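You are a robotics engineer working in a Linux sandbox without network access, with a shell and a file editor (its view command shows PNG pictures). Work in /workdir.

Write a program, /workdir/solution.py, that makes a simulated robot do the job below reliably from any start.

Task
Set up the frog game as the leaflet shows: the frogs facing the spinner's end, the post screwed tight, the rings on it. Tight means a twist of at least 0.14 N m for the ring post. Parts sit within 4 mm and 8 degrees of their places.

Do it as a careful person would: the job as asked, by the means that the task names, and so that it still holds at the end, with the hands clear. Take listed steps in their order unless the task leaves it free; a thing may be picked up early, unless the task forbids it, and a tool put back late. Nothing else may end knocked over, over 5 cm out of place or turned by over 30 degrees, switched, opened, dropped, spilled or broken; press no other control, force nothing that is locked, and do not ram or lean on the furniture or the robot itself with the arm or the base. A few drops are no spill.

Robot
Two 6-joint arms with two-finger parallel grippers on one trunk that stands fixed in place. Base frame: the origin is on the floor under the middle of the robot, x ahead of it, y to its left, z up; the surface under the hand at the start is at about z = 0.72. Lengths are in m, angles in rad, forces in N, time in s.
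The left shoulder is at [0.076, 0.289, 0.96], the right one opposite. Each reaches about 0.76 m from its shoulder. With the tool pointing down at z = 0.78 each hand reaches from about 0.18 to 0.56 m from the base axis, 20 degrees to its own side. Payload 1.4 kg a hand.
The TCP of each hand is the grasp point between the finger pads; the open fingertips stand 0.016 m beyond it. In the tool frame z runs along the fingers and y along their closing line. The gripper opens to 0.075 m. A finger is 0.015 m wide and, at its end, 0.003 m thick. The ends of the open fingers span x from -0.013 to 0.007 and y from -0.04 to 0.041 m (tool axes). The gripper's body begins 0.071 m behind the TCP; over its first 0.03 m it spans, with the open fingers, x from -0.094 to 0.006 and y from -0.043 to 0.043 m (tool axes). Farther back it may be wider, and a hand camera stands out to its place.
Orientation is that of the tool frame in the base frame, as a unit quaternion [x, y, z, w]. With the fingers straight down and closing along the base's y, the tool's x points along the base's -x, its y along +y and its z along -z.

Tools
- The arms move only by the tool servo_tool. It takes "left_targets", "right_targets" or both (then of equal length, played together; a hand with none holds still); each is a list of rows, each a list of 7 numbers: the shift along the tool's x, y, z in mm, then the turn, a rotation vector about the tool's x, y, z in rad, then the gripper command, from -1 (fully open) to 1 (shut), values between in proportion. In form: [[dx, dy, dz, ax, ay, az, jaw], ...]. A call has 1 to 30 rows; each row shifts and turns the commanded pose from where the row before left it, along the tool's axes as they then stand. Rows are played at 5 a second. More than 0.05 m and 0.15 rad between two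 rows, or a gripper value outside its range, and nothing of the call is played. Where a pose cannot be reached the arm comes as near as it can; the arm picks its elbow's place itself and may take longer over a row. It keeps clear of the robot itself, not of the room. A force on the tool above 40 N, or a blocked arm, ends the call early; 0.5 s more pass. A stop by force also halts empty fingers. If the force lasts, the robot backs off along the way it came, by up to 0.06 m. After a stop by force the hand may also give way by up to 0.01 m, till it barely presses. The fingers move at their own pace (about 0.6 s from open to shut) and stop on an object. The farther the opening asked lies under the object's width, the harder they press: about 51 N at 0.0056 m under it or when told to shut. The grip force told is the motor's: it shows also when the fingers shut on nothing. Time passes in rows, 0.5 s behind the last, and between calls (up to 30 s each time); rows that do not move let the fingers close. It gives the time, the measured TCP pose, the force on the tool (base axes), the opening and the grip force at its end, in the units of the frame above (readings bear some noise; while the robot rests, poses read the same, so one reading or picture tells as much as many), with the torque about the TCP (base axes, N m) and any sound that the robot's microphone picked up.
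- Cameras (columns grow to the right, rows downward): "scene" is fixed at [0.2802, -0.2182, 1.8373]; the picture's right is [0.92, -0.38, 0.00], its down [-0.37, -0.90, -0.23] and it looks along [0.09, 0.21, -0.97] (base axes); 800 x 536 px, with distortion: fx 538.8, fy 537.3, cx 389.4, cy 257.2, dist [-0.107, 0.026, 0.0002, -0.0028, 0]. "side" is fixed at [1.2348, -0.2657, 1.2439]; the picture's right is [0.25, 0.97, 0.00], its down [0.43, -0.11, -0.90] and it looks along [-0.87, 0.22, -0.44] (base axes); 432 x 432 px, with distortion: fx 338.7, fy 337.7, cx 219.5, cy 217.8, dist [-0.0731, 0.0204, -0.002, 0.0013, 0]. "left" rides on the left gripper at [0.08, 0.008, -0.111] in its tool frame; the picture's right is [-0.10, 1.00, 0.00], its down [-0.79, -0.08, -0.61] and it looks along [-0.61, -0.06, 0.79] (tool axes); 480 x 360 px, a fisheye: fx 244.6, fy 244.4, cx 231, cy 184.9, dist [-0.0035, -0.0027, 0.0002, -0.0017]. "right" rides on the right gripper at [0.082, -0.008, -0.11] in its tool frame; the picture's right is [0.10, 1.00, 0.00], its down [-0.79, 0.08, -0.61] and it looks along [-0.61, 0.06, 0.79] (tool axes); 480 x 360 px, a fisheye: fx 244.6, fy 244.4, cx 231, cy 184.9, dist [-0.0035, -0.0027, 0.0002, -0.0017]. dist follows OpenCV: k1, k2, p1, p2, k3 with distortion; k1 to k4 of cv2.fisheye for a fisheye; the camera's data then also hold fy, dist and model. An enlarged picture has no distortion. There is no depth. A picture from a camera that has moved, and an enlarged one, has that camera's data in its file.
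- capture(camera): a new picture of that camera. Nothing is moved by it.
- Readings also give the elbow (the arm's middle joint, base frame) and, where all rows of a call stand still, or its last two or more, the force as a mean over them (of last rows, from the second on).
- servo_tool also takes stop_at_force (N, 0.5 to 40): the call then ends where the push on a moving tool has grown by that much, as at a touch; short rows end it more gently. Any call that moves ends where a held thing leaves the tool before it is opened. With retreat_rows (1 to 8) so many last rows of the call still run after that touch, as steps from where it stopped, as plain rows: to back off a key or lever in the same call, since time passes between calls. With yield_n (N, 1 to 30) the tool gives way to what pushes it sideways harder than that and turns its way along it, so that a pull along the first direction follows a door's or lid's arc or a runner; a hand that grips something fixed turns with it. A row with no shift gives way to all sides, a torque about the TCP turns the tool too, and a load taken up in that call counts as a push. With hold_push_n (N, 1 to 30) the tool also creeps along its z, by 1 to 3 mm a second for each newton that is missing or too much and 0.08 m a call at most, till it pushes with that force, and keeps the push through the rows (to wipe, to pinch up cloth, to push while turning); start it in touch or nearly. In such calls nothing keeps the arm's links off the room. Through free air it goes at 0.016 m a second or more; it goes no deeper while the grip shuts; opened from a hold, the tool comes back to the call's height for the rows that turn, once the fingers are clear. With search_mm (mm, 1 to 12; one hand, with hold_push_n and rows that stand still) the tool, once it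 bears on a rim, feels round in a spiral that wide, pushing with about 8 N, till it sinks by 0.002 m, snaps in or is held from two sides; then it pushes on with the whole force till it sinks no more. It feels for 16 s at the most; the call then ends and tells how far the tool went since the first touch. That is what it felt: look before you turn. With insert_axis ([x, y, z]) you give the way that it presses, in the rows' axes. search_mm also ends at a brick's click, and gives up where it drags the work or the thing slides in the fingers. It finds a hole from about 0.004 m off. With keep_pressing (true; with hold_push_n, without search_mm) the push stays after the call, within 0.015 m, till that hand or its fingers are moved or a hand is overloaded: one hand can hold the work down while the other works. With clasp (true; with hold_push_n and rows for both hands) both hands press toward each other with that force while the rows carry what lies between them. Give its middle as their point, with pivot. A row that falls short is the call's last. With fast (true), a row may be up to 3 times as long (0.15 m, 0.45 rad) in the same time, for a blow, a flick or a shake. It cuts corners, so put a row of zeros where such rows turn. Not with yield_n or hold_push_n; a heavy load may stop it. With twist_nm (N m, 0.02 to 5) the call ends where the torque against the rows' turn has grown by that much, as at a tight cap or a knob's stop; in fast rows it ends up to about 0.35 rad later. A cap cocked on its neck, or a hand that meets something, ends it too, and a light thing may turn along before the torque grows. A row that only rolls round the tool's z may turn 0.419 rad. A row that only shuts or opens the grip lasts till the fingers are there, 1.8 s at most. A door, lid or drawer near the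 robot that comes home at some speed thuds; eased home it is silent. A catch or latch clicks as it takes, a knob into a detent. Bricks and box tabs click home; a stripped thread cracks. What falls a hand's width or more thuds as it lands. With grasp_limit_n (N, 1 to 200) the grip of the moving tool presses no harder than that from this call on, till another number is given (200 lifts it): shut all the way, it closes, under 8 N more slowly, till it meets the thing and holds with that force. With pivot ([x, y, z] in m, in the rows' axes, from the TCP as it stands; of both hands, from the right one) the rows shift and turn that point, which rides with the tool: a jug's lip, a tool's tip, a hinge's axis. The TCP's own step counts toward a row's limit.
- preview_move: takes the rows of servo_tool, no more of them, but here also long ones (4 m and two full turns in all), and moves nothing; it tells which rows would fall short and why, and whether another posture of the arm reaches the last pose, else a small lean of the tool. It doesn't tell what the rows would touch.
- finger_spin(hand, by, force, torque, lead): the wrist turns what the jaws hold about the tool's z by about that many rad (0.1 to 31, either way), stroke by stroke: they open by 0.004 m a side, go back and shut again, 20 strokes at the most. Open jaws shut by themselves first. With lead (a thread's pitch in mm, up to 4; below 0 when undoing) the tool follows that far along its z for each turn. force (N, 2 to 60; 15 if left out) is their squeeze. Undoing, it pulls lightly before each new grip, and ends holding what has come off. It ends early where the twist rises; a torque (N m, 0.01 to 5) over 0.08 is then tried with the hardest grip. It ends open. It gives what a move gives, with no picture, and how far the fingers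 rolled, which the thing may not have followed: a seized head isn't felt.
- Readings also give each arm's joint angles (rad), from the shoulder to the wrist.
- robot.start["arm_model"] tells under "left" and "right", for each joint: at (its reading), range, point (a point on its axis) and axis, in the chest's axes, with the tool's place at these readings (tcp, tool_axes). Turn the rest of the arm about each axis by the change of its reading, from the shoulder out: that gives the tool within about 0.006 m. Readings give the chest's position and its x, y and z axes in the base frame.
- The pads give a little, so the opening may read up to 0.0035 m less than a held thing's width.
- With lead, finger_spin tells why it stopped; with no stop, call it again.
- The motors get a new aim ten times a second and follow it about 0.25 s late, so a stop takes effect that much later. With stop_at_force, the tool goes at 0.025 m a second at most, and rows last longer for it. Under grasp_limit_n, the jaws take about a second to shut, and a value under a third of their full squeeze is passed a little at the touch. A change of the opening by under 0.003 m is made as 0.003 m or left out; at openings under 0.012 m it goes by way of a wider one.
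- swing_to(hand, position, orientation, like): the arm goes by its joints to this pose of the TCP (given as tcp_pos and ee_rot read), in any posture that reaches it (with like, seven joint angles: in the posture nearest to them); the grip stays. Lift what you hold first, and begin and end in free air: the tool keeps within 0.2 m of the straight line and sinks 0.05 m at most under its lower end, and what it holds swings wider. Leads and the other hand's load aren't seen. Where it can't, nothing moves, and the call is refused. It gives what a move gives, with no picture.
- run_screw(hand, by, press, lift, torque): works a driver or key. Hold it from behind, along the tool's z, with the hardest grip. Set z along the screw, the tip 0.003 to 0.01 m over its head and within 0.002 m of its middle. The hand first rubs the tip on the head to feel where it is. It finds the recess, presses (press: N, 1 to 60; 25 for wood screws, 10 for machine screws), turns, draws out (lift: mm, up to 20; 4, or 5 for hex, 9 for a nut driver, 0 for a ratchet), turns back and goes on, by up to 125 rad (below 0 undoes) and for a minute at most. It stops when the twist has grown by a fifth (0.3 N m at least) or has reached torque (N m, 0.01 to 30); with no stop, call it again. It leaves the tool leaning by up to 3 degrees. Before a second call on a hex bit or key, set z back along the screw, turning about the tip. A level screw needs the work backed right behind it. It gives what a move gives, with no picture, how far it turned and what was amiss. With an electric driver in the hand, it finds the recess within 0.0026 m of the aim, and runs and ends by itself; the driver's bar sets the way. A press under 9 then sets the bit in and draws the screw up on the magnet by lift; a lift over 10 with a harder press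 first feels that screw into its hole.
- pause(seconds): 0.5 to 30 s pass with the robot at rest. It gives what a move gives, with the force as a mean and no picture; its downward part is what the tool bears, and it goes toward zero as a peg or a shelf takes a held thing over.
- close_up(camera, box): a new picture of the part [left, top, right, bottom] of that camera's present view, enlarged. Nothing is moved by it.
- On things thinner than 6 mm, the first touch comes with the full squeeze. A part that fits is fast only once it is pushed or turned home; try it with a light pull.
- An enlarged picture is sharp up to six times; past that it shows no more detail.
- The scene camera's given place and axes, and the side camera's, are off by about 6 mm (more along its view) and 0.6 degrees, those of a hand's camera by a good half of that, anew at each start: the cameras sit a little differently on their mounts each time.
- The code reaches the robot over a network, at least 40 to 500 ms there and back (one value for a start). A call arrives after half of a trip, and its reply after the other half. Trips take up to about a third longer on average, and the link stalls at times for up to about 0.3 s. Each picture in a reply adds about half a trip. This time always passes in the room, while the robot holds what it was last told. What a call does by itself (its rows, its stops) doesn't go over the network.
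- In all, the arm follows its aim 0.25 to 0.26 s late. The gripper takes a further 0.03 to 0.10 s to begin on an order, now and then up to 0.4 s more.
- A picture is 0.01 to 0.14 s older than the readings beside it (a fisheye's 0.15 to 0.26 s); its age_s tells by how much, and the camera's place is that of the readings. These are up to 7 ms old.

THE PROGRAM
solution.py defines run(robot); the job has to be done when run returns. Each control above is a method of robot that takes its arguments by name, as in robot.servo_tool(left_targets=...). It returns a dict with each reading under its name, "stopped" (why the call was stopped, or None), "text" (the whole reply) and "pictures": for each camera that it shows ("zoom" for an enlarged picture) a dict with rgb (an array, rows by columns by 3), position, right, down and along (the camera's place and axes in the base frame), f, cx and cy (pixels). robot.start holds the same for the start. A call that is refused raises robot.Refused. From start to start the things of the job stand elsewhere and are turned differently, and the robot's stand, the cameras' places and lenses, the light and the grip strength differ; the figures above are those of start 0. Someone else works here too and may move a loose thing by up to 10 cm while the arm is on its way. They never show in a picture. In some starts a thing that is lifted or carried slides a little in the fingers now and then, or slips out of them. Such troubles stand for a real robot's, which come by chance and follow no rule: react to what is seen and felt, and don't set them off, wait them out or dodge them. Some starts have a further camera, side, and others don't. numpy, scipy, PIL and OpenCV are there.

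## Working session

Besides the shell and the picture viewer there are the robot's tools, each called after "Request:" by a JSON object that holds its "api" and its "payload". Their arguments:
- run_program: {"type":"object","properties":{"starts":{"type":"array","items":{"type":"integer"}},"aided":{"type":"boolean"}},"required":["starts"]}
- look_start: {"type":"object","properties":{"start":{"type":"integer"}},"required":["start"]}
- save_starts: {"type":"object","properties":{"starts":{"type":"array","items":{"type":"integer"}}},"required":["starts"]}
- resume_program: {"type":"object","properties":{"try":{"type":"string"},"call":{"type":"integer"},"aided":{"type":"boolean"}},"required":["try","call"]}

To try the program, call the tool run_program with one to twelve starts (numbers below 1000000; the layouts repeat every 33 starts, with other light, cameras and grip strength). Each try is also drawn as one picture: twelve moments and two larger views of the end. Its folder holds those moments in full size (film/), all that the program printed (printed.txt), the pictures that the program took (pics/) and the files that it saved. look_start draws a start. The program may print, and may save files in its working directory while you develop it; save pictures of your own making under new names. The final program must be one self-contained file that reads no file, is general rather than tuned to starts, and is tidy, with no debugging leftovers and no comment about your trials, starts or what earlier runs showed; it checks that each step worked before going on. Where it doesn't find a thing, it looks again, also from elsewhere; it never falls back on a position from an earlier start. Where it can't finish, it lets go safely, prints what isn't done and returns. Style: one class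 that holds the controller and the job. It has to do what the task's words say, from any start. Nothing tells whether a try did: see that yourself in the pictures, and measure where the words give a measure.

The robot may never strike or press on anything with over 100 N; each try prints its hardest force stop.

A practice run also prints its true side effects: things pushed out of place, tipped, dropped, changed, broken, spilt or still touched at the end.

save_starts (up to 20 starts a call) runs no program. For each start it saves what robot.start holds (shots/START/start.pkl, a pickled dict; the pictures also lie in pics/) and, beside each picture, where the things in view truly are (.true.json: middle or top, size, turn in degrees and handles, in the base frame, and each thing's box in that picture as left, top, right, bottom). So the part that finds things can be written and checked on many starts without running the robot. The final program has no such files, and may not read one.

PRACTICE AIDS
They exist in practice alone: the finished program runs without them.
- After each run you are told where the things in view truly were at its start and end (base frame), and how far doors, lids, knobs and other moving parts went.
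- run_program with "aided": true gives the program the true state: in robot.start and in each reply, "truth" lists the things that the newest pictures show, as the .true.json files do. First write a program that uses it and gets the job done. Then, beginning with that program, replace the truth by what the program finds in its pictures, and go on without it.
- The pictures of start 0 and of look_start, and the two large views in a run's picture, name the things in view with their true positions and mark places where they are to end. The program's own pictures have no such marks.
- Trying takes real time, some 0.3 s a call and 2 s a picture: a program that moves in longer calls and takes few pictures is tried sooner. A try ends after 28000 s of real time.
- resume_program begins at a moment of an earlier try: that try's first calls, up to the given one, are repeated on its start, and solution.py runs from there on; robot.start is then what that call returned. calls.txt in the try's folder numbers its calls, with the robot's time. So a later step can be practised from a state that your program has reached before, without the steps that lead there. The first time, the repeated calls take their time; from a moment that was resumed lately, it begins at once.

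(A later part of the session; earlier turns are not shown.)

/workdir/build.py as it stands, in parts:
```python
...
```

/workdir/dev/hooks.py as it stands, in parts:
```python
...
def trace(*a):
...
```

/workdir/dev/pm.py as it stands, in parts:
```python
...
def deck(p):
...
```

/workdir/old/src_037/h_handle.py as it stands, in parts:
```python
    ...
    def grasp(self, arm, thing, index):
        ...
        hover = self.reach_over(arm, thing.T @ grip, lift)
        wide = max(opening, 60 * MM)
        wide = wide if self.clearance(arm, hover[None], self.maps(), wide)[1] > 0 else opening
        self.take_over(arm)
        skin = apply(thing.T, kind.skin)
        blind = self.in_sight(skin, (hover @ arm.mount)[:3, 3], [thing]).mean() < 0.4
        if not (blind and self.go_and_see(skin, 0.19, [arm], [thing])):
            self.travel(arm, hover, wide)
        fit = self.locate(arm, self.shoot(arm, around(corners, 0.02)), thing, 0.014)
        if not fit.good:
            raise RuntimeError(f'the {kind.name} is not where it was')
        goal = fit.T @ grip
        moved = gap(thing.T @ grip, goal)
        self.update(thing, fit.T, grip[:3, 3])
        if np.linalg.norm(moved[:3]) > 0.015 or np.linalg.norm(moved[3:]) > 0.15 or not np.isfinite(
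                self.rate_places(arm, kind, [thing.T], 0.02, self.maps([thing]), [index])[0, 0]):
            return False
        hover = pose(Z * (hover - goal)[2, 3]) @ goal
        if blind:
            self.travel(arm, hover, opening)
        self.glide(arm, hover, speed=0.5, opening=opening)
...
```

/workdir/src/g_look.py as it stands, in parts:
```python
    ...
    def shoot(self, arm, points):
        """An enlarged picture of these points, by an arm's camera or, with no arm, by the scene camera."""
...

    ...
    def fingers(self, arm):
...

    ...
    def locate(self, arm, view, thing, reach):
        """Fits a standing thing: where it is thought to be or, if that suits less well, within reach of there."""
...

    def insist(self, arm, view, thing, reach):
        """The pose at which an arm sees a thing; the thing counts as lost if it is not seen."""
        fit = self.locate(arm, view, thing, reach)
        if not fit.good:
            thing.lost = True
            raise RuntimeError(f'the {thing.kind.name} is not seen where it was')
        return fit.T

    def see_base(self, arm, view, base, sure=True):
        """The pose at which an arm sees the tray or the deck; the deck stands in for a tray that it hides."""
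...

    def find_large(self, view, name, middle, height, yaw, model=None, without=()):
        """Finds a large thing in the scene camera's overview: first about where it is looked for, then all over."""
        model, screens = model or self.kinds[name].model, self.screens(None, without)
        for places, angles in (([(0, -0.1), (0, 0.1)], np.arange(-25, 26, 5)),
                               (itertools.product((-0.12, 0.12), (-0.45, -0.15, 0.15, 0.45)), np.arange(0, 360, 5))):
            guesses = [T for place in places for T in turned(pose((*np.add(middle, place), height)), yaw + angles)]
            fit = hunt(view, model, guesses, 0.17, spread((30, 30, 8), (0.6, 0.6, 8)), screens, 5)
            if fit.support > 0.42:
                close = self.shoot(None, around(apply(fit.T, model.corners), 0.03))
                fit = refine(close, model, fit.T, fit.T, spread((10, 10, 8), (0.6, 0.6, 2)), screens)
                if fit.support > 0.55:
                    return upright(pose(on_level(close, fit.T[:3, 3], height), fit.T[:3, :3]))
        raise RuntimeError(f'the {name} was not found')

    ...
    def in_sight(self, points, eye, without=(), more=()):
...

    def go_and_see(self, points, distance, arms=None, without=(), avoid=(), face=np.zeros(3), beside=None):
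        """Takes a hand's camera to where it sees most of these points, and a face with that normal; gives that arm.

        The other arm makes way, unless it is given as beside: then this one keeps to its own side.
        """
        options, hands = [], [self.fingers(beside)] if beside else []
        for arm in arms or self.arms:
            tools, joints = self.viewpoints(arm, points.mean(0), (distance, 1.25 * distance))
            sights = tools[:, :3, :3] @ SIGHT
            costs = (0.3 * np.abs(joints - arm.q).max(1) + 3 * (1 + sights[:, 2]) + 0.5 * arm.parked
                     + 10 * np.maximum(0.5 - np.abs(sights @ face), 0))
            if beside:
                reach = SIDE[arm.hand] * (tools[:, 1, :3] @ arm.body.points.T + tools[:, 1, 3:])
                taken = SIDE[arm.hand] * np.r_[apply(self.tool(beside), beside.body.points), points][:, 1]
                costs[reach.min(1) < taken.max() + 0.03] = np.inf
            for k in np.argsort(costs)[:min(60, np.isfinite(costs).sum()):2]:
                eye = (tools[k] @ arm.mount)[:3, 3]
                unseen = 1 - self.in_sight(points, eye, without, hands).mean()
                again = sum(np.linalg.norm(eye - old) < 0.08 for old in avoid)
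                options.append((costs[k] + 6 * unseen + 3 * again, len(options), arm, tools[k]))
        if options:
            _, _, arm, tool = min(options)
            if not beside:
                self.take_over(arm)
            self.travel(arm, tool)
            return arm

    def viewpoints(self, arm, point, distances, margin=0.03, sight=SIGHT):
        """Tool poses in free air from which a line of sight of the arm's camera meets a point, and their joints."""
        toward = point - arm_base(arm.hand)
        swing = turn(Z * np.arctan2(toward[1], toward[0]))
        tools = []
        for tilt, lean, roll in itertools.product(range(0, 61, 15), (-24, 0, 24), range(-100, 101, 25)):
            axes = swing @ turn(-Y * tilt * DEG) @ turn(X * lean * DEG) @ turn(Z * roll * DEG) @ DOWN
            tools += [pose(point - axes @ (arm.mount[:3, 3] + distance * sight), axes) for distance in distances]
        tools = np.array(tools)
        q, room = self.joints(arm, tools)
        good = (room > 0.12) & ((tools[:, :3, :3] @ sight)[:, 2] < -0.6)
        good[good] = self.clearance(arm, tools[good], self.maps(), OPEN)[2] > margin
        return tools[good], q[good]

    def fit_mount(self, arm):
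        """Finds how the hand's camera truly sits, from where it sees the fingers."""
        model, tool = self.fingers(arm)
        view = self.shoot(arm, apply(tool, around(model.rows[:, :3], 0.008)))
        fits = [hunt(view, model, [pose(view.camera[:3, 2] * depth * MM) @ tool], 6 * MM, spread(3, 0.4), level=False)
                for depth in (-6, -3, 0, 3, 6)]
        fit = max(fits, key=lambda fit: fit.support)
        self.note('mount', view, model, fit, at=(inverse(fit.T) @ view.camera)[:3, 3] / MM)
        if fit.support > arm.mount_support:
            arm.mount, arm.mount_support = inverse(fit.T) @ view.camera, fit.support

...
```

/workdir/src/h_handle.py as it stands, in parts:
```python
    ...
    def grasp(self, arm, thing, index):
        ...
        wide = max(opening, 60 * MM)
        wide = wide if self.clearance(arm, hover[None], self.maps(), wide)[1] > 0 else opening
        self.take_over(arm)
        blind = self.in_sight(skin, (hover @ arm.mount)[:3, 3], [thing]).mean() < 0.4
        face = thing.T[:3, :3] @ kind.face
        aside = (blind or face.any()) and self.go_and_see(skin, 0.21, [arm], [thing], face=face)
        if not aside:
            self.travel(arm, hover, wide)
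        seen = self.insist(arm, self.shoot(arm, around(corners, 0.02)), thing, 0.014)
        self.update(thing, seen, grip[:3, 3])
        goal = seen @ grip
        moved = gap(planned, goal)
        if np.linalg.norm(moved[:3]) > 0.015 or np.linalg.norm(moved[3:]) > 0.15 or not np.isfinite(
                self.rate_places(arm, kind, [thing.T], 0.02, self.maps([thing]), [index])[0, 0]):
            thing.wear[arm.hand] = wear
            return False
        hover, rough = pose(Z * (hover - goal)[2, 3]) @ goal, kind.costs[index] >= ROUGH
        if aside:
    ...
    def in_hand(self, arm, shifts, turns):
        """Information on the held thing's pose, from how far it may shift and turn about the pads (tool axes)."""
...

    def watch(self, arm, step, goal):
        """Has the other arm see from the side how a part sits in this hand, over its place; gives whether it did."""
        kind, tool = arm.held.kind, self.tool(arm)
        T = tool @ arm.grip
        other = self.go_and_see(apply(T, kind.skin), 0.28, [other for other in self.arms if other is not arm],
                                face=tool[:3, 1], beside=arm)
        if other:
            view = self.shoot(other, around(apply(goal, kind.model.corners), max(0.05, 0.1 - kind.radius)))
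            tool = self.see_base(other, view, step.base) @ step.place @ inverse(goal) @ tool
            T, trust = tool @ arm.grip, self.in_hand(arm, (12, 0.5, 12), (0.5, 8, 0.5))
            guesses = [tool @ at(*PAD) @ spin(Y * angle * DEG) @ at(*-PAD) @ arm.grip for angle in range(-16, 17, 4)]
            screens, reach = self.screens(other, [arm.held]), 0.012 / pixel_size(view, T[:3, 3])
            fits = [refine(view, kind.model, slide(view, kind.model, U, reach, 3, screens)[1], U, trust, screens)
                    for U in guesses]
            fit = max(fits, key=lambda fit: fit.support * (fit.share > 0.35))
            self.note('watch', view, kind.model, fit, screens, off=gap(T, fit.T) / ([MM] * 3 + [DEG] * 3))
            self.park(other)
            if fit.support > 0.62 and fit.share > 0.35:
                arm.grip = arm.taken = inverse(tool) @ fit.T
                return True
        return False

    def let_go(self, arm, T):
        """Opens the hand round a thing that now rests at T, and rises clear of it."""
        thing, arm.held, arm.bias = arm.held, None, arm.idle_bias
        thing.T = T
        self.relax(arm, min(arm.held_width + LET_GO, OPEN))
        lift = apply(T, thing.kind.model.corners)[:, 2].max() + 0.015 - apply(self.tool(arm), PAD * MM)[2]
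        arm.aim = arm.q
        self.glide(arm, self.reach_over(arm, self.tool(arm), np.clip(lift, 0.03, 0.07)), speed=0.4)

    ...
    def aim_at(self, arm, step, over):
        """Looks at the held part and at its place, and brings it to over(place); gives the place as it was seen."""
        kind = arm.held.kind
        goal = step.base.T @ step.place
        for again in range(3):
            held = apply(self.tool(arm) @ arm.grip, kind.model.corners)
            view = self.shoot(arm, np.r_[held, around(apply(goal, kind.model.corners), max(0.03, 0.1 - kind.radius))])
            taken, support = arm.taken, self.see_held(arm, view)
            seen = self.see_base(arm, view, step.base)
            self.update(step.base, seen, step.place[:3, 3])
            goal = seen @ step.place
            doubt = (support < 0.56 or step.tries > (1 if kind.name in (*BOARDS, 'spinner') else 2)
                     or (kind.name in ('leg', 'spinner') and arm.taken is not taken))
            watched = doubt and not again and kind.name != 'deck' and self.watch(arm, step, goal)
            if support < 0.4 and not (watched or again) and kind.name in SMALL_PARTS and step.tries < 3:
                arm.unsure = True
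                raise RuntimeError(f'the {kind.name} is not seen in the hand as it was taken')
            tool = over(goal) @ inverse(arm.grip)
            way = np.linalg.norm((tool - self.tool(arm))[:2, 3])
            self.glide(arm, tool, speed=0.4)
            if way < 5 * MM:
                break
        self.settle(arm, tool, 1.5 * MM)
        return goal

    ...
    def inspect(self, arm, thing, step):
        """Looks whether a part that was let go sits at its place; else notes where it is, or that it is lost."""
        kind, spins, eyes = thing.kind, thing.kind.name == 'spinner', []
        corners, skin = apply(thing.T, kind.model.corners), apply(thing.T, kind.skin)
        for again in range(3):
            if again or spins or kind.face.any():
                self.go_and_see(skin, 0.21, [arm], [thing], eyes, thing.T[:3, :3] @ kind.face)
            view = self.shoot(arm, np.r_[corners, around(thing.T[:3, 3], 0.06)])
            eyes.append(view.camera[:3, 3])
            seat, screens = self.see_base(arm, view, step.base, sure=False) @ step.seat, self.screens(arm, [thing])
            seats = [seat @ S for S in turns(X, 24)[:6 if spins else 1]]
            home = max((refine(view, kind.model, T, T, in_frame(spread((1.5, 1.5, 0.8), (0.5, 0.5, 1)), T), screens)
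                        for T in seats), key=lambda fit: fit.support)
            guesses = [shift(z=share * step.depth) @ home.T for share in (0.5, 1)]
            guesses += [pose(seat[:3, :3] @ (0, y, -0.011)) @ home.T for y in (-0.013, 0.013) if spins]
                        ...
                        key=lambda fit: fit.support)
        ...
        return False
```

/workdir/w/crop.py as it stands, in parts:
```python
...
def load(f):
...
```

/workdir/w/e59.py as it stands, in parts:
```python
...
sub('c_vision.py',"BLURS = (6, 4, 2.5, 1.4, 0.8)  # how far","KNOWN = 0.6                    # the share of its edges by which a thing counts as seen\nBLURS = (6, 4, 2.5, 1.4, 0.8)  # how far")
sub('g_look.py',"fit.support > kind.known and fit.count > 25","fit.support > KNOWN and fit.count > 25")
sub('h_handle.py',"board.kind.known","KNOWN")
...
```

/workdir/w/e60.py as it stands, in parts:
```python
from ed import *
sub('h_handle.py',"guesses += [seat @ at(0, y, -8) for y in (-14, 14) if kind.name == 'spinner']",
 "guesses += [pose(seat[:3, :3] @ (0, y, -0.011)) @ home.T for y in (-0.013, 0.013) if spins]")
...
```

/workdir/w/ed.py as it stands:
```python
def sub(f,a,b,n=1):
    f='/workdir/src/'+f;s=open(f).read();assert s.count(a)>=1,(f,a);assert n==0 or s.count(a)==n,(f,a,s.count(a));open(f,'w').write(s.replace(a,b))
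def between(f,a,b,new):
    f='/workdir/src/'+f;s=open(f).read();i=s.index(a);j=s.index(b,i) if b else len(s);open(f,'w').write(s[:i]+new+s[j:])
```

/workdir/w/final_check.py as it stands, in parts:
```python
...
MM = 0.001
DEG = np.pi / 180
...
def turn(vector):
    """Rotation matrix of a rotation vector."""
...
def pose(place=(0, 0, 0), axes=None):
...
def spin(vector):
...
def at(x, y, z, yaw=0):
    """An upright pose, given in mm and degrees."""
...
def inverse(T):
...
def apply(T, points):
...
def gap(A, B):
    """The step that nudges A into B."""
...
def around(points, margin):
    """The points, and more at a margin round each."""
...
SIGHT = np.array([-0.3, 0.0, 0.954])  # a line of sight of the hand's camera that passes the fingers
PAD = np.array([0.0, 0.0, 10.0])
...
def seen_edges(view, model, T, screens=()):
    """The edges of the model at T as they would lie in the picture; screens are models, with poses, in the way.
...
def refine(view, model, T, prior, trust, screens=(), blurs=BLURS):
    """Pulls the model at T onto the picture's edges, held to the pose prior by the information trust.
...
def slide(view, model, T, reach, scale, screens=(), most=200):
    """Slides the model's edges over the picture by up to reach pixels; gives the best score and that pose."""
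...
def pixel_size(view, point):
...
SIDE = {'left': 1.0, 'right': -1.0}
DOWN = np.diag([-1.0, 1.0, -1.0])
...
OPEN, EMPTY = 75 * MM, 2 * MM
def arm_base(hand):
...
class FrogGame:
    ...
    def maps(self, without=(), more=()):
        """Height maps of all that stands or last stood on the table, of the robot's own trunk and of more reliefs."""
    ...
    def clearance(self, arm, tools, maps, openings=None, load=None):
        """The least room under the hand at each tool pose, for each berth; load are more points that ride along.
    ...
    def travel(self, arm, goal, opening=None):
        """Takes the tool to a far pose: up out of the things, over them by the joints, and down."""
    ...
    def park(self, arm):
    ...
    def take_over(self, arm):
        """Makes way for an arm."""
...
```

```bash
cd /workdir && python3 - <<'E'
import pickle,numpy as np
L=pickle.load(open('runs/059_start40/log.pkl','rb'))
for r in L:
    if 199<=r['n']<=213:
        p=r['reply'];print(r['n'],r['call'],len(r['kw'].get('right_targets',[])),p.get('right_tcp_pos'),p.get('right_contact_force'),p.get('right_gripper_width'),p.get('right_grip_force'),p.get('right_joint angles'))
E
python3 w/mont.py w/m.png 3 0.8 runs/059_start40/v0198.jpg runs/059_start40/v0209.jpg runs/059_start40/v0427.jpg; cat src/d_arm.py
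```

```text
199 servo_tool 3 [0.3302, -0.2828, 0.7701] [0.7, -0.9, -0.7] 0.0275 0.2 [-0.283, 0.304, 0.0, 2.641, -0.096, 0.761, -1.216]
200 servo_tool 5 [0.3275, -0.2841, 0.7399] [-0.6, -0.1, 3.1] 0.0275 0.0 [-0.291, 0.457, 0.0, 2.648, -0.244, 0.761, -1.227]
201 servo_tool 2 [0.3276, -0.2828, 0.7397] [-2.8, -3.4, 7.5] 0.0272 0.0 [-0.286, 0.459, 0.0, 2.651, -0.255, 0.759, -1.215]
202 servo_tool 2 [0.3278, -0.2828, 0.7398] [-3.7, -2.0, 7.3] 0.0272 0.1 [-0.29, 0.461, 0.0, 2.648, -0.248, 0.754, -1.216]
203 servo_tool 2 [0.3277, -0.2828, 0.7396] [-3.6, -3.1, 9.4] 0.0272 0.1 [-0.29, 0.461, 0.0, 2.651, -0.258, 0.754, -1.216]
204 servo_tool 2 [0.3279, -0.2826, 0.7396] [-5.7, -3.6, 9.5] 0.0272 0.1 [-0.288, 0.461, 0.0, 2.651, -0.26, 0.756, -1.215]
205 servo_tool 1 [0.3304, -0.2835, 0.7403] [0.0, -0.2, -0.6] 0.0167 0.0 [-0.288, 0.463, 0.0, 2.651, -0.272, 0.756, -1.215]
206 swing_to 0 [0.335, -0.2844, 0.7406] [-0.5, -1.2, 0.5] 0.0167 0.0 [-0.283, 0.463, 0.0, 2.655, -0.304, 0.763, -1.213]
207 pause 0 [0.335, -0.2844, 0.7407] [0.1, 0.2, 0.8] 0.0167 0.2 [-0.284, 0.463, 0.0, 2.655, -0.304, 0.763, -1.213]
208 servo_tool 5 [0.3346, -0.2853, 0.769] [-0.6, 0.3, 1.1] 0.0602 0.1 [-0.286, 0.311, 0.0, 2.642, -0.127, 0.764, -1.223]
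209 close_up 0 None None None None None
210 servo_tool 3 [0.3318, -0.2849, 0.768] [0.0, 1.1, 1.2] 0.0282 0.0 [-0.286, 0.321, 0.0, 2.613, -0.058, 0.763, -1.262]
211 servo_tool 5 [0.3339, -0.2855, 0.7399] [-1.7, 0.8, 2.8] 0.0282 0.0 [-0.29, 0.471, 0.0, 2.608, -0.197, 0.756, -1.265]
212 servo_tool 1 [0.3353, -0.2851, 0.7398] [-1.7, 0.5, 1.4] 0.0102 51.9 [-0.288, 0.473, 0.0, 2.606, -0.201, 0.756, -1.264]
213 servo_tool 9 [0.3349, -0.2856, 0.7987] [-0.4, -0.1, -1.5] 0.0102 51.9 [-0.284, 0.187, 0.0, 2.576, 0.113, 0.763, -1.262]
# ---------------------------------------------------------------- arms

HANDS = ('left', 'right')
SIDE = {'left': 1.0, 'right': -1.0}
DOWN = np.diag([-1.0, 1.0, -1.0])
SHOULDER_OUT, UPPER_ARM, FOREARM, WRIST_DROP = 0.02, 0.264, np.array([0.245, 0.06]), 0.074
WRIST_TO_TCP = np.array([0.044, 0.0, 0.1663])
JOINT_LOW = np.array([-2.58, -1.535, 0.035, -1.535, -1.535, -2.059])
JOINT_HIGH = np.array([2.58, 2.059, 3.054, 1.535, 1.535, 2.059])
PLAY = np.array([4.8, 7.0, 4.5, 3.2, 3.5, 3.0]) * 1e-3     # how far a joint trails its command
BACKLASH = np.array([1.8, 0, 0, 0, 0, 0]) * 1e-3           # the part of that which its reading does not show
STIFFNESS = np.array([80.0, 80.0, 80.0, 10.0, 10.0, 10.0])  # N m per rad
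SIGHTING = np.repeat((1.0 * MM, 0.25 * DEG), 3)             # how well a look at the tray tells the tool's pose
OPEN, EMPTY = 75 * MM, 2 * MM


def arm_base(hand):
    return np.array([0.06, 0.3 * SIDE[hand], 0.96])


def trunk_shape():
    """The room round the robot's trunk and shoulders that a hand has to keep out of."""
    return shape([box((0, 170), (-460, 460), (0, 868), 'black', edges=False)]
                 + [rod((60, y, 0), (60, y, 1020), 68, 'black') for y in (-300, 300)])


def joints_read(reply, hand):
    """The six joint angles of a reply, counted the same way round for both arms."""
    q, s = reply[hand + '_joint angles'], SIDE[hand]
    return np.array([-s * q[0], q[1], q[3], q[4], s * (q[5] - np.pi / 2), s * q[6]])


def arm_chain(hand, q):
    """The tool's pose for joint angles q, and a point on each joint's axis with that axis."""
    R = turn(Z * q[0])
    across = R[:, 1]
    shoulder = arm_base(hand) + SHOULDER_OUT * R[:, 0]
    elbow = shoulder + R @ turn(Y * q[1]) @ (Z * UPPER_ARM)
    bend = elbow + R @ turn(Y * (q[1] + q[2] - np.pi / 2)) @ [FOREARM[0], 0, FOREARM[1]]
    R = R @ turn(Y * (q[1] + q[2] + q[3] - np.pi))
    wrist = bend - WRIST_DROP * R[:, 2]
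    rolled = R @ turn(X * q[4]) @ turn(Z * q[5])
    axes = rolled @ DOWN
    return (pose(wrist + axes @ WRIST_TO_TCP, axes), np.array([arm_base(hand), shoulder, elbow, bend, wrist, wrist]),
            np.array([Z, across, across, across, R[:, 0], rolled[:, 2]]))


def arm_joints(hand, T, offsets=np.zeros(6)):
    """Joint readings for tool poses (one or a stack), and the room left before a limit: about rad, below 0 if none."""
    wrist = T[..., :3, 3] - T[..., :3, :3] @ WRIST_TO_TCP - arm_base(hand)
    swing = np.arctan2(wrist[..., 1], wrist[..., 0])
    c, s = np.cos(swing)[..., None], np.sin(swing)[..., None]
    R = T[..., :3, :3] @ DOWN
    row0, row1, row2 = c * R[..., 0, :] + s * R[..., 1, :], c * R[..., 1, :] - s * R[..., 0, :], R[..., 2, :]
    pitch = np.arctan2(row0[..., 2], row2[..., 2])
    lean, roll = -np.arcsin(np.clip(row1[..., 2], -1, 1)), np.arctan2(row1[..., 0], row1[..., 1])
    out = np.hypot(wrist[..., 0], wrist[..., 1]) - SHOULDER_OUT + WRIST_DROP * np.sin(pitch)
    up = wrist[..., 2] + WRIST_DROP * np.cos(pitch)
    span, fore = np.hypot(out, up), np.linalg.norm(FOREARM)
    fold = np.arccos(np.clip((span ** 2 - UPPER_ARM ** 2 - fore ** 2) / (2 * UPPER_ARM * fore), -1, 1))
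    lift = np.arctan2(out, up) - np.arctan2(fore * np.sin(fold), UPPER_ARM + fore * np.cos(fold))
    elbow = fold + np.arctan2(FOREARM[1], FOREARM[0])
    q = np.stack([swing, lift, elbow, pitch + np.pi - lift - elbow, lean, roll], -1)
    room = np.minimum(np.minimum(q - JOINT_LOW, JOINT_HIGH - q) - np.abs(offsets), 2).min(-1)
    bent = np.minimum((UPPER_ARM + fore - span) * 12, (fold - offsets[2] - 0.2) * 0.4)
    return q - offsets, np.minimum(room, bent)


def arm_slopes(hand, q, point):
    """How a point that rides on the tool shifts, and how the tool turns, with each joint (base axes)."""
    _, places, axes = arm_chain(hand, q)
    return np.r_[np.cross(axes, point - places).T, axes.T]


def error_slopes(hand, q):
    """How the tool's pose changes, in units of SIGHTING, with the joints' offsets and the base's shift and tilt."""
    point = arm_chain(hand, q)[0][:3, 3]
    tilts = np.r_[np.cross([X, Y], point - arm_base(hand)).T, np.eye(3, 2)]
    return np.c_[arm_slopes(hand, q, point), np.eye(6, 3), tilts] / SIGHTING[:, None]


def pose_read(reply, hand):
    return pose(reply[hand + '_tcp_pos'], Rotation.from_quat(reply[hand + '_ee_rot']).as_matrix())


def row_length(A, B):
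    """The way from A to B in longest rows."""
    step = gap(A, B)
    return max(np.linalg.norm(step[:3]) / 0.044, np.linalg.norm(step[3:]) / 0.135)


def paced(total):
    """Where rows end along a way of total length: a soft start, at most 1 a row and a very soft end."""
    for count in itertools.count(2):
        k = np.arange(count)
        steps = np.minimum(np.minimum(1, 0.6 * (k + 1)), 0.06 * 3.0 ** k[::-1])
        if steps.sum() >= total:
            return np.cumsum(steps) * total / steps.sum()
```

View /workdir/w/m.png

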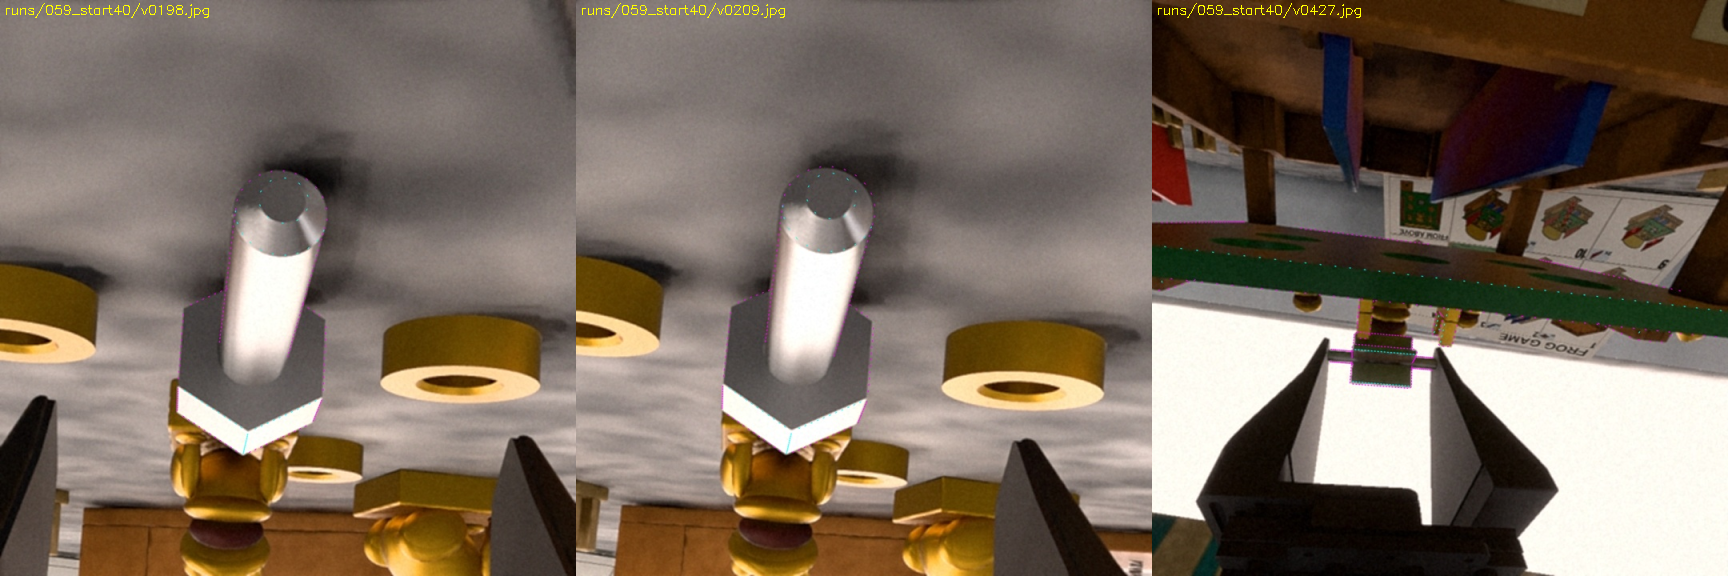

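```bash
cd /workdir/w && cat > e61.py <<'E'
from ed import *
between('g_look.py','    def insist(self','    def find_large(','''    def see_base(self, arm, view, base):
        """The pose at which an arm sees the tray or the deck, or None; the deck stands in for a tray that it hides."""
        shown = base
        if self.deck.placed and len(seen_edges(view, base.kind.model, base.T, self.screens(arm, [base])).uv) < 120:
            shown = self.deck
        fit = self.locate(arm, view, shown, 0.015)
        return fit.T @ inverse(shown.T) @ base.T if fit.good else None

    def give_up_on(self, thing):
        thing.lost = True
        raise RuntimeError(f'the {thing.kind.name} is not seen where it was')

''')
sub('g_look.py','give_up_on','lose')
sub('h_handle.py',"""        seen = self.insist(arm, self.shoot(arm, around(corners, 0.02)), thing, 0.014)
""","""        fit = self.locate(arm, self.shoot(arm, around(corners, 0.02)), thing, 0.014)
        if not fit.good:
            self.lose(thing)
        seen = fit.T
""")
sub('h_handle.py',"""            seen = self.see_base(arm, view, step.base)
""","""            seen = self.see_base(arm, view, step.base)
            if seen is None:
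                self.lose(step.base)
""")
sub('h_handle.py',"""            seat, screens = self.see_base(arm, view, step.base, sure=False) @ step.seat, self.screens(arm, [thing])
""","""            seen, screens = self.see_base(arm, view, step.base), self.screens(arm, [thing])
            seat = (step.base.T if seen is None else seen) @ step.seat
""")
between('h_handle.py','    def watch(self','    def let_go(','''    def watch(self, arm, step, goal):
        """Has the other arm see from the side how a part sits in this hand, over its place; gives whether it did."""
        kind, tool, seen = arm.held.kind, self.tool(arm), None
        other = next(other for other in self.arms if other is not arm)
        with contextlib.suppress(RuntimeError):
            if self.go_and_see(apply(tool @ arm.grip, kind.skin), 0.28, [other], face=tool[:3, 1], beside=arm):
                view = self.shoot(other, around(apply(goal, kind.model.corners), max(0.05, 0.1 - kind.radius)))
                seen, screens = self.see_base(other, view, step.base), self.screens(other, [arm.held])
        self.park(other)
        if seen is None:
            self.note('watch none')
            return False
        tool = seen @ step.place @ inverse(goal) @ tool
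        trust, reach = self.in_hand(arm, (12, 0.5, 12), (0.5, 8, 0.5)), 0.012 / pixel_size(view, tool[:3, 3])
        guesses = [tool @ at(*PAD) @ spin(Y * angle * DEG) @ at(*-PAD) @ arm.grip for angle in range(-16, 17, 4)]
        fit = max((refine(view, kind.model, slide(view, kind.model, T, reach, 3, screens)[1], T, trust, screens)
                   for T in guesses), key=lambda fit: fit.support * (fit.share > 0.35))
        self.note('watch', view, kind.model, fit, screens, off=gap(tool @ arm.grip, fit.T) / ([MM] * 3 + [DEG] * 3))
        if fit.support < 0.62 or fit.share < 0.35:
            return False
        arm.grip = arm.taken = inverse(tool) @ fit.T
        return True

''')
sub('h_handle.py',"kind.name != 'deck' and self.watch","kind.name not in ('deck', 'ring') and self.watch")
between('g_look.py','    def go_and_see(','    def fit_mount(','''    def go_and_see(self, points, distance, arms=None, without=(), avoid=(), face=np.zeros(3), beside=None):
        """Takes a hand's camera to where it sees most of these points, and a face with that normal; gives that arm.

        The other arm makes way, unless it is given as beside: then this one keeps to its own side and looks from
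        lower down, past that hand.
        """
        options, hands = [], [self.fingers(beside)] if beside else []
        for arm in arms or self.arms:
            tools, joints = self.viewpoints(arm, points.mean(0), (distance, 1.25 * distance))
            sights = tools[:, :3, :3] @ SIGHT
            costs = (0.3 * np.abs(joints - arm.q).max(1) + 3 * np.abs(sights[:, 2] + (0.6 if beside else 1))
                     + 0.5 * arm.parked + 10 * np.maximum(0.5 - np.abs(sights @ face), 0))
            costs[sights[:, 2] > (-0.35 if beside else -0.6)] = np.inf
            if beside:
                reach = SIDE[arm.hand] * (tools[:, 1, :3] @ arm.body.points.T + tools[:, 1, 3:])
                taken = SIDE[arm.hand] * np.r_[apply(self.tool(beside), beside.body.points), points][:, 1]
                costs[reach.min(1) < taken.max() + 0.06] = np.inf
            for k in np.argsort(costs)[:min(60, np.isfinite(costs).sum()):2]:
                eye = (tools[k] @ arm.mount)[:3, 3]
                unseen = 1 - self.in_sight(points, eye, without, hands).mean()
                again = sum(np.linalg.norm(eye - old) < 0.08 for old in avoid)
                if unseen < 0.7 or not beside:
                    options.append((costs[k] + 6 * unseen + 3 * again, len(options), arm, tools[k]))
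        if options:
            _, _, arm, tool = min(options)
            if not beside:
                self.take_over(arm)
            self.travel(arm, tool)
            return arm

    def viewpoints(self, arm, point, distances, margin=0.03, sight=SIGHT):
        """Tool poses in free air from which a line of sight of the arm's camera meets a point, and their joints."""
        toward = point - arm_base(arm.hand)
        swing = turn(Z * np.arctan2(toward[1], toward[0]))
        tools = []
        for tilt, lean, roll in itertools.product(range(0, 61, 15), (-24, 0, 24), range(-100, 101, 25)):
            axes = swing @ turn(-Y * tilt * DEG) @ turn(X * lean * DEG) @ turn(Z * roll * DEG) @ DOWN
            tools += [pose(point - axes @ (arm.mount[:3, 3] + distance * sight), axes) for distance in distances]
        tools = np.array(tools)
        q, room = self.joints(arm, tools)
        good = (room > 0.12) & ((tools[:, :3, :3] @ sight)[:, 2] < -0.35)
        good[good] = self.clearance(arm, tools[good], self.maps(), OPEN)[2] > margin
        return tools[good], q[good]

''')
E
python3 e61.py; cd ..; python3 build.py p3; cat > w/s6.py <<'E'
import sys;sys.path[:0]=['/workdir/w','/workdir']
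import ck,re,glob,pickle,numpy as np
for d in sorted(glob.glob('/workdir/runs/05*')):
    name=None
    for l in open(d+'/trace.txt'):
        m=re.match(r'\[(\d+) \S+ held (.*) sup=',l)
        if m:name,nh=m[2],int(m[1])
        m=re.match(r'\[(\d+) \S+ watch sup=(\S+) n=(\d+) sh=(\S+)',l)
        if not m or name=='ring':continue
        f=max((f for f in glob.glob(d+'/ck_*') if int(f.split('ck_')[1][:4])<=nh))
        S,g=ck.load(f);v=pickle.load(open(f'{d}/v{nh:04d}.pkl','rb'))
        arm=min(g.arms,key=lambda a:np.linalg.norm(v['arms'][a.hand][0][:3,3]-v['camera'][:3,3]));other=[a for a in g.arms if a is not arm][0]
        for a in g.arms:a.q=a.aim=g.joints(a,v['arms'][a.hand][0])[0];a.width=v['arms'][a.hand][1]
        tool=g.tool(arm);kind=g.kinds[name]
        T=min([T for n,T in v['things'] if n==name],key=lambda T:np.linalg.norm(T[:3,3]-tool[:3,3]))
        got=[];g.travel=lambda a,t:got.append(t)
        pts=S.apply(T,kind.skin);g.go_and_see(pts,0.28,[other],face=tool[:3,1],beside=arm)
        o='none'
        if got:
            eye=(got[0]@other.mount)[:3,3];s=got[0][:3,:3]@S.SIGHT
            dist=np.linalg.norm(S.apply(got[0],other.body.points)[:,None]-S.apply(tool,arm.body.points),axis=2).min()
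            o=f'seen {g.in_sight(pts,eye,(),[g.fingers(arm)]).mean():.2f} sz {s[2]:.2f} face {abs(s@tool[:3,1]):.2f} dist {dist:.3f}'
        print(d[-11:],m[1],name,arm.hand,'was',m[2],m[4],'->',o)
E
OMP_NUM_THREADS=1 python3 w/s6.py
```

```text
2449 lines
050_start13 162 leg left was 0.77 0.61 -> seen 0.51 sz -0.60 face 0.83 dist 0.092
051_start14 129 leg left was 0.82 0.51 -> seen 0.49 sz -0.54 face 0.71 dist 0.121
051_start14 180 leg right was 0.00 0.00 -> none
051_start14 193 leg right was 0.38 0.13 -> none
052_start15 329 large frog left was 0.88 0.37 -> seen 0.43 sz -0.55 face 0.64 dist 0.080
052_start15 344 large frog left was 0.85 0.36 -> seen 0.47 sz -0.55 face 0.65 dist 0.084
052_start15 377 large frog right was 0.67 0.41 -> seen 0.56 sz -0.43 face 0.59 dist 0.110
053_start16 59 divider right was 0.94 0.89 -> seen 0.94 sz -0.58 face 0.95 dist 0.121
053_start16 154 leg right was 0.88 0.11 -> seen 0.42 sz -0.41 face 0.82 dist 0.080
054_start17 70 divider left was 1.00 0.81 -> seen 0.94 sz -0.54 face 0.87 dist 0.158
056_start18 127 leg left was 0.86 0.46 -> seen 0.52 sz -0.61 face 0.88 dist 0.094
058_start39 90 divider right was 0.84 0.89 -> seen 0.91 sz -0.60 face 0.84 dist 0.116
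058_start39 366 large frog left was 0.71 0.68 -> seen 0.57 sz -0.54 face 0.64 dist 0.117
058_start39 502 side board right was 0.75 0.93 -> seen 0.84 sz -0.46 face 0.68 dist 0.103
059_start34 211 post right was 0.81 0.43 -> none
059_start34 310 post right was 0.93 0.74 -> seen 0.82 sz -0.54 face 0.22 dist 0.081
059_start34 599 spinner right was 0.84 0.53 -> seen 0.61 sz -0.54 face 0.59 dist 0.115
059_start36 212 post left was 0.86 0.75 -> none
059_start36 390 spinner right was 0.87 0.64 -> seen 0.55 sz -0.64 face 0.52 dist 0.091
059_start37 222 post right was 0.45 0.42 -> seen 0.82 sz -0.41 face 0.64 dist 0.071
059_start37 405 spinner right was 0.00 0.00 -> seen 0.60 sz -0.43 face 0.59 dist 0.113
059_start38 237 post right was 0.91 0.59 -> seen 0.82 sz -0.46 face 0.47 dist 0.070
059_start40 242 post right was 0.87 0.58 -> seen 0.82 sz -0.39 face 0.66 dist 0.077
059_start41 216 post left was 0.89 0.71 -> seen 0.81 sz -0.54 face 0.45 dist 0.075
059_start41 398 spinner right was 0.00 0.00 -> none
```

```bash
cd /workdir/w && cat > e62.py <<'E'
from ed import *
sub('g_look.py',"            costs[sights[:, 2] > (-0.35 if beside else -0.6)] = np.inf\n","")
sub('g_look.py',"self.viewpoints(arm, points.mean(0), (distance, 1.25 * distance))","self.viewpoints(arm, points.mean(0), (distance, 1.25 * distance), low=bool(beside))")
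sub('g_look.py',"margin=0.03, sight=SIGHT):","margin=0.03, sight=SIGHT, low=False):")
sub('g_look.py',"[:, 2] < -0.35)","[:, 2] < (-0.35 if low else -0.6))")
sub('g_look.py',"taken.max() + 0.06","taken.max() + 0.045")
E
python3 e62.py; cd ..; python3 build.py check; python3 w/lint.py; awk 'length>120' w/final_check.py; python3 build.py p3;  OMP_NUM_THREADS=1 python3 w/s6.py | tail -12; grep -n "insist\|sure=" src/*.py w/*.py dev/*.py | head
```

```text
2308 lines
never called __init__
write-only attrs []
undefined set()
self attrs {'in_vain', 'robot', 'lenses', 'things', 'tray', 'mat', 'plate', 'kinds', 'guard', 'scene', 'deck', 'arms', 'reply', 'home'}
2448 lines
058_start39 502 side board right was 0.75 0.93 -> seen 0.86 sz -0.60 face 0.78 dist 0.109
059_start34 211 post right was 0.81 0.43 -> seen 0.81 sz -0.41 face 0.49 dist 0.062
059_start34 310 post right was 0.93 0.74 -> seen 0.82 sz -0.41 face 0.28 dist 0.063
059_start34 599 spinner right was 0.84 0.53 -> seen 0.62 sz -0.54 face 0.59 dist 0.063
059_start36 212 post left was 0.86 0.75 -> seen 0.82 sz -0.55 face 0.35 dist 0.054
059_start36 390 spinner right was 0.87 0.64 -> seen 0.55 sz -0.64 face 0.52 dist 0.091
059_start37 222 post right was 0.45 0.42 -> seen 0.82 sz -0.39 face 0.55 dist 0.069
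059_start37 405 spinner right was 0.00 0.00 -> seen 0.60 sz -0.43 face 0.59 dist 0.113
059_start38 237 post right was 0.91 0.59 -> seen 0.82 sz -0.46 face 0.47 dist 0.070
059_start40 242 post right was 0.87 0.58 -> seen 0.82 sz -0.39 face 0.66 dist 0.077
059_start41 216 post left was 0.89 0.71 -> seen 0.81 sz -0.54 face 0.45 dist 0.075
059_start41 398 spinner right was 0.00 0.00 -> none
w/e1.py:78:    def insist(self, arm, view, thing, reach):
w/e1.py:197:        seen = self.insist(arm, self.shoot(arm, around(corners, 0.02)), thing, 0.014)
w/e1.py:209:                goal = self.insist(arm, self.shoot(arm, around(corners, 0.02)), thing, 0) @ grip
w/e1.py:233:''','''            seen = self.insist(arm, view, step.base, 0.015)
w/e61.py:2:between('g_look.py','    def insist(self','    def find_large(','''    def see_base(self, arm, view, base):
w/e61.py:16:sub('h_handle.py',"""        seen = self.insist(arm, self.shoot(arm, around(corners, 0.02)), thing, 0.014)
w/e61.py:27:sub('h_handle.py',"""            seat, screens = self.see_base(arm, view, step.base, sure=False) @ step.seat, self.screens(arm, [thing])
w/sol_copy.py:1321:    def insist(self, arm, view, thing, reach):
w/sol_copy.py:1329:    def see_base(self, arm, view, base, sure=True):
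w/sol_copy.py:1335:            return self.insist(arm, view, shown, 0.015) @ inverse(shown.T) @ base.T
```

```bash
cd /workdir && awk -F'[][ ]' '$2>=205 && $2<=325' runs/059_start34/trace.txt | cut -c1-150; echo; awk -F'[][ ]' '$2>=480 && $2<=560' runs/059_start34/trace.txt | cut -c1-150
```

```text
[205 374s] at grip index=625 closing=-120.0 miss=[-0.75 -0.31  0.45 -0.01 -0.01 -0.08]
[206 375s] shut width=10.5 force=60.4 miss=[-0.53  0.72  1.81 -0.32  0.22 -0.18]
[209 380s] held post sup=0.74 n=177 sh=0.80 off=[-0.37 -0.1   0.35 -0.08  0.12  0.04] slid=False
[209 380s] locate tray sup=0.87 n=345 sh=0.37 off=[ 0.47 -1.28 -0.61  0.08 -0.06 -0.21]
[211 385s] locate tray sup=0.81 n=143 sh=0.15 off=[ 1.09  0.21  0.07 -0.19  0.02 -0.02]
[211 385s] watch sup=0.81 n=94 sh=0.43 off=[ 3.35  0.79 -4.34 -0.39 -0.06 -0.18]
[217 395s] over     off=[-0.27  0.22 14.38 -0.04  0.05 -0.16]
[218 397s] landed   off=[-1.9  -0.11  5.55  0.13  0.1   0.22]
[219 398s] home     off=[-1.23 -0.46  4.8  -0.01  0.12  0.11]
[220 402s] stroke total=1.6 M=0.02 first=-0.7 last=1.6
[223 408s] TROUBLE the post has slipped 
[228 415s] locate post sup=0.28 n=201 sh=1.00 off=[-1.91  1.08  0.23 -0.04 -0.19 -2.96]
[228 415s] TROUBLE the post is not seen where it was 
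[231 420s] locate post sup=0.25 n=121 sh=1.00 off=[ 28.42 -19.48  -0.06  -0.04  -0.13  45.84]
[231 420s] spot post sup=0.88 n=189 sh=1.00 at=[297.09 -19.73 733.6 ]
[231 420s] plan post hand=left cost=8.96 rest=True tilt=7.5 rough=False
[234 439s] locate post sup=0.95 n=194 sh=1.00 off=[ 2.13  0.56 -0.51  0.43  0.03 -2.98]
[240 446s] at grip index=890 closing=-90.0 miss=[ 0.62 -0.25 -1.07  0.05  0.08 -0.09]
[241 447s] shut width=10.5 force=59.9 miss=[-0.04 -0.2  -0.95  0.03 -0.04  0.11]
[244 456s] held post sup=0.84 n=67 sh=0.34 off=[-0.05  0.26 -1.56  0.14 -0.24 -0.02] slid=False
[248 462s] plan post hand=right cost=5.8 rest=True tilt=47.5 rough=False
[251 478s] locate post sup=0.86 n=199 sh=1.00 off=[-0.8   2.86 -6.34  0.58  0.27  0.13]
[257 486s] at grip index=894 closing=-90.0 miss=[-2.36  1.24 -0.48 -0.1  -0.27  0.18]
[258 486s] shut width=10.3 force=59.6 miss=[-2.25  1.5  -0.46 -0.2  -0.26  0.2 ]
[261 498s] held post sup=0.40 n=61 sh=0.46 off=[-0.87  0.12  0.12  0.    0.02  0.  ] slid=False
[265 504s] plan post hand=right cost=0.76 rest=False tilt=0.0 rough=False
[267 507s] locate post sup=0.17 n=221 sh=1.00 off=[  2.68 -19.72   0.27  -2.16   1.16   8.31]
[267 507s] TROUBLE the post is not seen where it was 
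[270 512s] locate post sup=0.52 n=109 sh=1.00 off=[-18.69 -28.12   0.35  -1.64  -1.29 -23.04]
[270 512s] spot post sup=0.87 n=168 sh=1.00 at=[ 311.32 -281.75  733.6 ]
[270 512s] plan post hand=right cost=8.75 rest=True tilt=7.5 rough=False
[272 524s] locate post sup=0.87 n=195 sh=1.00 off=[ 2.42 -0.75  0.2  -0.57 -0.22  0.23]
[276 529s] at grip index=890 closing=-90.0 miss=[-0.64 -0.66 -0.27  0.07 -0.04  0.13]
[277 530s] shut width=10.5 force=60.1 miss=[-0.27  0.61 -0.37 -0.27 -0.07  0.18]
[280 538s] held post sup=0.83 n=67 sh=0.34 off=[ 0.51 -0.04 -1.15  0.18 -0.16 -0.02] slid=False
[284 544s] plan post hand=right cost=5.69 rest=True tilt=47.5 rough=False
[286 552s] locate post sup=0.85 n=199 sh=1.00 off=[ 0.19  0.9  -0.83  0.47 -0.28  0.03]
[291 558s] at grip index=894 closing=-90.0 miss=[-0.68 -0.36 -0.72  0.03 -0.13  0.07]
[292 559s] shut width=10.3 force=59.8 miss=[-0.99 -0.68 -0.63  0.04 -0.08  0.23]
[295 569s] held post sup=0.89 n=61 sh=0.49 off=[ 0.27 -0.07  0.57  0.07 -0.59  0.01] slid=False
[299 575s] plan post hand=right cost=0.77 rest=False tilt=0.0 rough=False
[301 582s] locate post sup=0.91 n=221 sh=1.00 off=[-0.87  1.84 -1.22 -0.2  -0.56  0.52]
[304 586s] at grip index=1013 closing=105.0 miss=[-0.34  0.44  0.17 -0.19  0.02 -0.04]
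[305 587s] shut width=10.3 force=60.3 miss=[-0.36 -0.49  0.27  0.19 -0.11  0.26]
[308 595s] held post sup=0.78 n=181 sh=0.82 off=[ 0.09  0.34 -0.01  0.13  0.26  0.21] slid=False
[308 595s] locate tray sup=0.92 n=396 sh=0.43 off=[ 0.87  1.18 -1.11  0.12 -0.03 -0.2 ]
[310 599s] locate tray sup=0.86 n=278 sh=0.28 off=[-0.25 -0.52 -0.37 -0.11  0.1   0.21]
[310 599s] watch sup=0.93 n=161 sh=0.74 off=[ 2.77  0.99 -3.3   0.65 -1.5   0.04]
[314 607s] over     off=[ 1.39 -0.45 15.02 -0.01 -0.24  0.01]
[315 609s] landed   off=[ 0.97 -0.37  5.62  0.03 -0.24  0.06]
[316 611s] home     off=[ 1.03 -0.63 -0.54 -0.   -0.28  0.06]
[317 614s] stroke total=1.3 M=0.07 first=-0.9 last=1.3
[321 624s] stroke total=3.5 M=0.06 first=-0.9 last=1.3
[325 634s] stroke total=5.7 M=0.07 first=-0.9 last=1.3

[483 895s] plan small frog hand=left cost=2.16 rest=False tilt=26.0 rough=False
[486 909s] locate small frog sup=0.90 n=250 sh=1.00 off=[-2.47  5.81 -0.2   0.52 -0.35  0.62]
[488 912s] at grip index=21 closing=180.0 miss=[ 0.04  0.83  0.36 -0.04  0.22  0.08]
[489 913s] shut width=29.0 force=60.3 miss=[ 0.58  0.87  0.95 -0.15 -0.06 -0.06]
[490] REPLY stopped in row 6 (left hand): the held thing left the tool; the commanded pose is now the measured one []
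[491 916s] TROUBLE the left arm was stopped: stopped in row 6 (left hand): the held thing left the tool; the commanded pose is now the measured one 
[494 922s] locate small frog sup=0.40 n=288 sh=1.00 off=[ -1.24 -28.41   0.65  -0.56  -0.37  -2.93]
[494 922s] spot small frog sup=0.74 n=182 sh=1.00 at=[ 322.  -126.6  737. ]
[494 922s] plan small frog hand=left cost=9.14 rest=True tilt=26.0 rough=False
[496 933s] locate small frog sup=0.94 n=229 sh=1.00 off=[-0.15  0.62 -1.55  1.26 -0.26  0.27]
[498 936s] at grip index=96 closing=180.0 miss=[ 0.08 -0.33 -0.57 -0.3  -0.15  0.09]
[499 938s] shut width=29.3 force=60.3 miss=[ 1.55 -0.27  0.21 -0.15  0.19  0.13]
[502 949s] held small frog sup=0.93 n=183 sh=0.80 off=[ 0.12 -0.45 -1.12  1.18  0.03 -0.06] slid=False
[506 955s] plan small frog hand=left cost=1.6 rest=False tilt=18.0 rough=False
[508 958s] locate small frog sup=0.91 n=234 sh=1.00 off=[ 1.91 18.43 -1.07  0.14  0.22  0.16]
[508 958s] plan small frog hand=left cost=1.61 rest=False tilt=18.0 rough=False
[510 960s] locate small frog sup=0.89 n=237 sh=1.00 off=[-1.21 -0.16 -1.23  0.06  0.35  0.07]
[516 967s] at grip index=20 closing=180.0 miss=[-0.34 -0.39  0.92 -0.32  0.02 -0.02]
[517 968s] shut width=29.0 force=59.8 miss=[-0.73 -0.88  0.68 -0.15 -0.08  0.15]
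[520 974s] held small frog sup=0.77 n=237 sh=0.94 off=[ 0.06 -0.33  0.32  0.08 -0.1  -0.09] slid=False
[520 974s] locate deck sup=0.83 n=675 sh=0.50 off=[-0.33 -1.94  0.11  0.12  0.02  0.64]
[522 978s] over     low=[-3.54 -4.1   9.63] high=[-3.37 -4.08 12.85] rot=[ 3.93 -6.18  0.16] sides=[-1 -1]
[523 979s] landed   low=[-3.38 -3.72  2.53] high=[-3.22 -3.71  5.66] rot=[ 4.12 -6.    0.19] sides=[-1 -1]
[524 981s] corner   low=[ 3.52  1.4  -0.09] high=[3.68 1.43 2.92] rot=[ 4.24 -5.76  0.14] sides=[-1 -1]
[525 983s] level    low=[ 3.77  2.   -0.61] high=[ 3.77  1.86 -0.79] rot=[4.03 0.36 0.26] sides=[-1 -1]
[526 984s] edge     low=[ 1.64  1.56 -0.28] high=[ 1.64  1.44 -0.46] rot=[3.69 0.35 0.23] sides=[-1 -1]
[527 986s] upright  low=[1.93 1.36 1.16] high=[1.93 1.26 1.11] rot=[-0.28  0.1   0.19] sides=[-1 -1]
[528 987s] home     low=[0.7  0.96 1.19] high=[0.7  0.83 1.15] rot=[-0.12  0.08  0.26] sides=[-1 -1]
[531 991s] locate deck sup=0.90 n=384 sh=0.28 off=[-1.   -0.36  0.02  0.08  0.11  0.09]
[531 991s] inspect sup=0.87 n=208 sh=0.88 off=[-0.37 -0.49 -0.23  0.16 -0.05 -0.23]
[531 991s]   other sup=0.88 n=204 sh=0.88 off=[-0.38 -0.62  0.05  0.33 -0.03 -0.18] z=[0.55 0.44 0.29] astray=False
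[531 991s] plan small frog hand=right cost=5.69 rest=True tilt=6.0 rough=False
[534 1004s] locate small frog sup=0.94 n=227 sh=1.00 off=[-1.41  6.6  -0.95  0.31  0.53  0.01]
[539 1010s] at grip index=3 closing=0.0 miss=[-0.54  0.22 -0.71  0.08 -0.24 -0.18]
[540 1012s] shut width=29.0 force=60.5 miss=[-0.29  0.1  -0.73  0.07 -0.24 -0.07]
[541 1014s] TROUBLE the small frog has slipped 
[551 1028s] locate small frog sup=0.69 n=243 sh=1.00 off=[-1.36  3.15  0.21  0.01  1.27  0.8 ]
[551 1028s] plan small frog hand=right cost=5.38 rest=True tilt=6.0 rough=False
[553 1034s] locate small frog sup=0.94 n=226 sh=1.00 off=[ 0.44 -1.43 -0.76  0.37  0.45 -0.13]
[555 1038s] at grip index=3 closing=0.0 miss=[ 0.29 -0.55  0.05  0.19  0.01 -0.07]
[556 1039s] shut width=29.0 force=60.1 miss=[ 0.38  0.16  0.23  0.07  0.12 -0.16]
[559 1045s] held small frog sup=0.87 n=189 sh=0.82 off=[ 0.14 -0.17  0.68 -0.11  0.26 -0.1 ] slid=False
```

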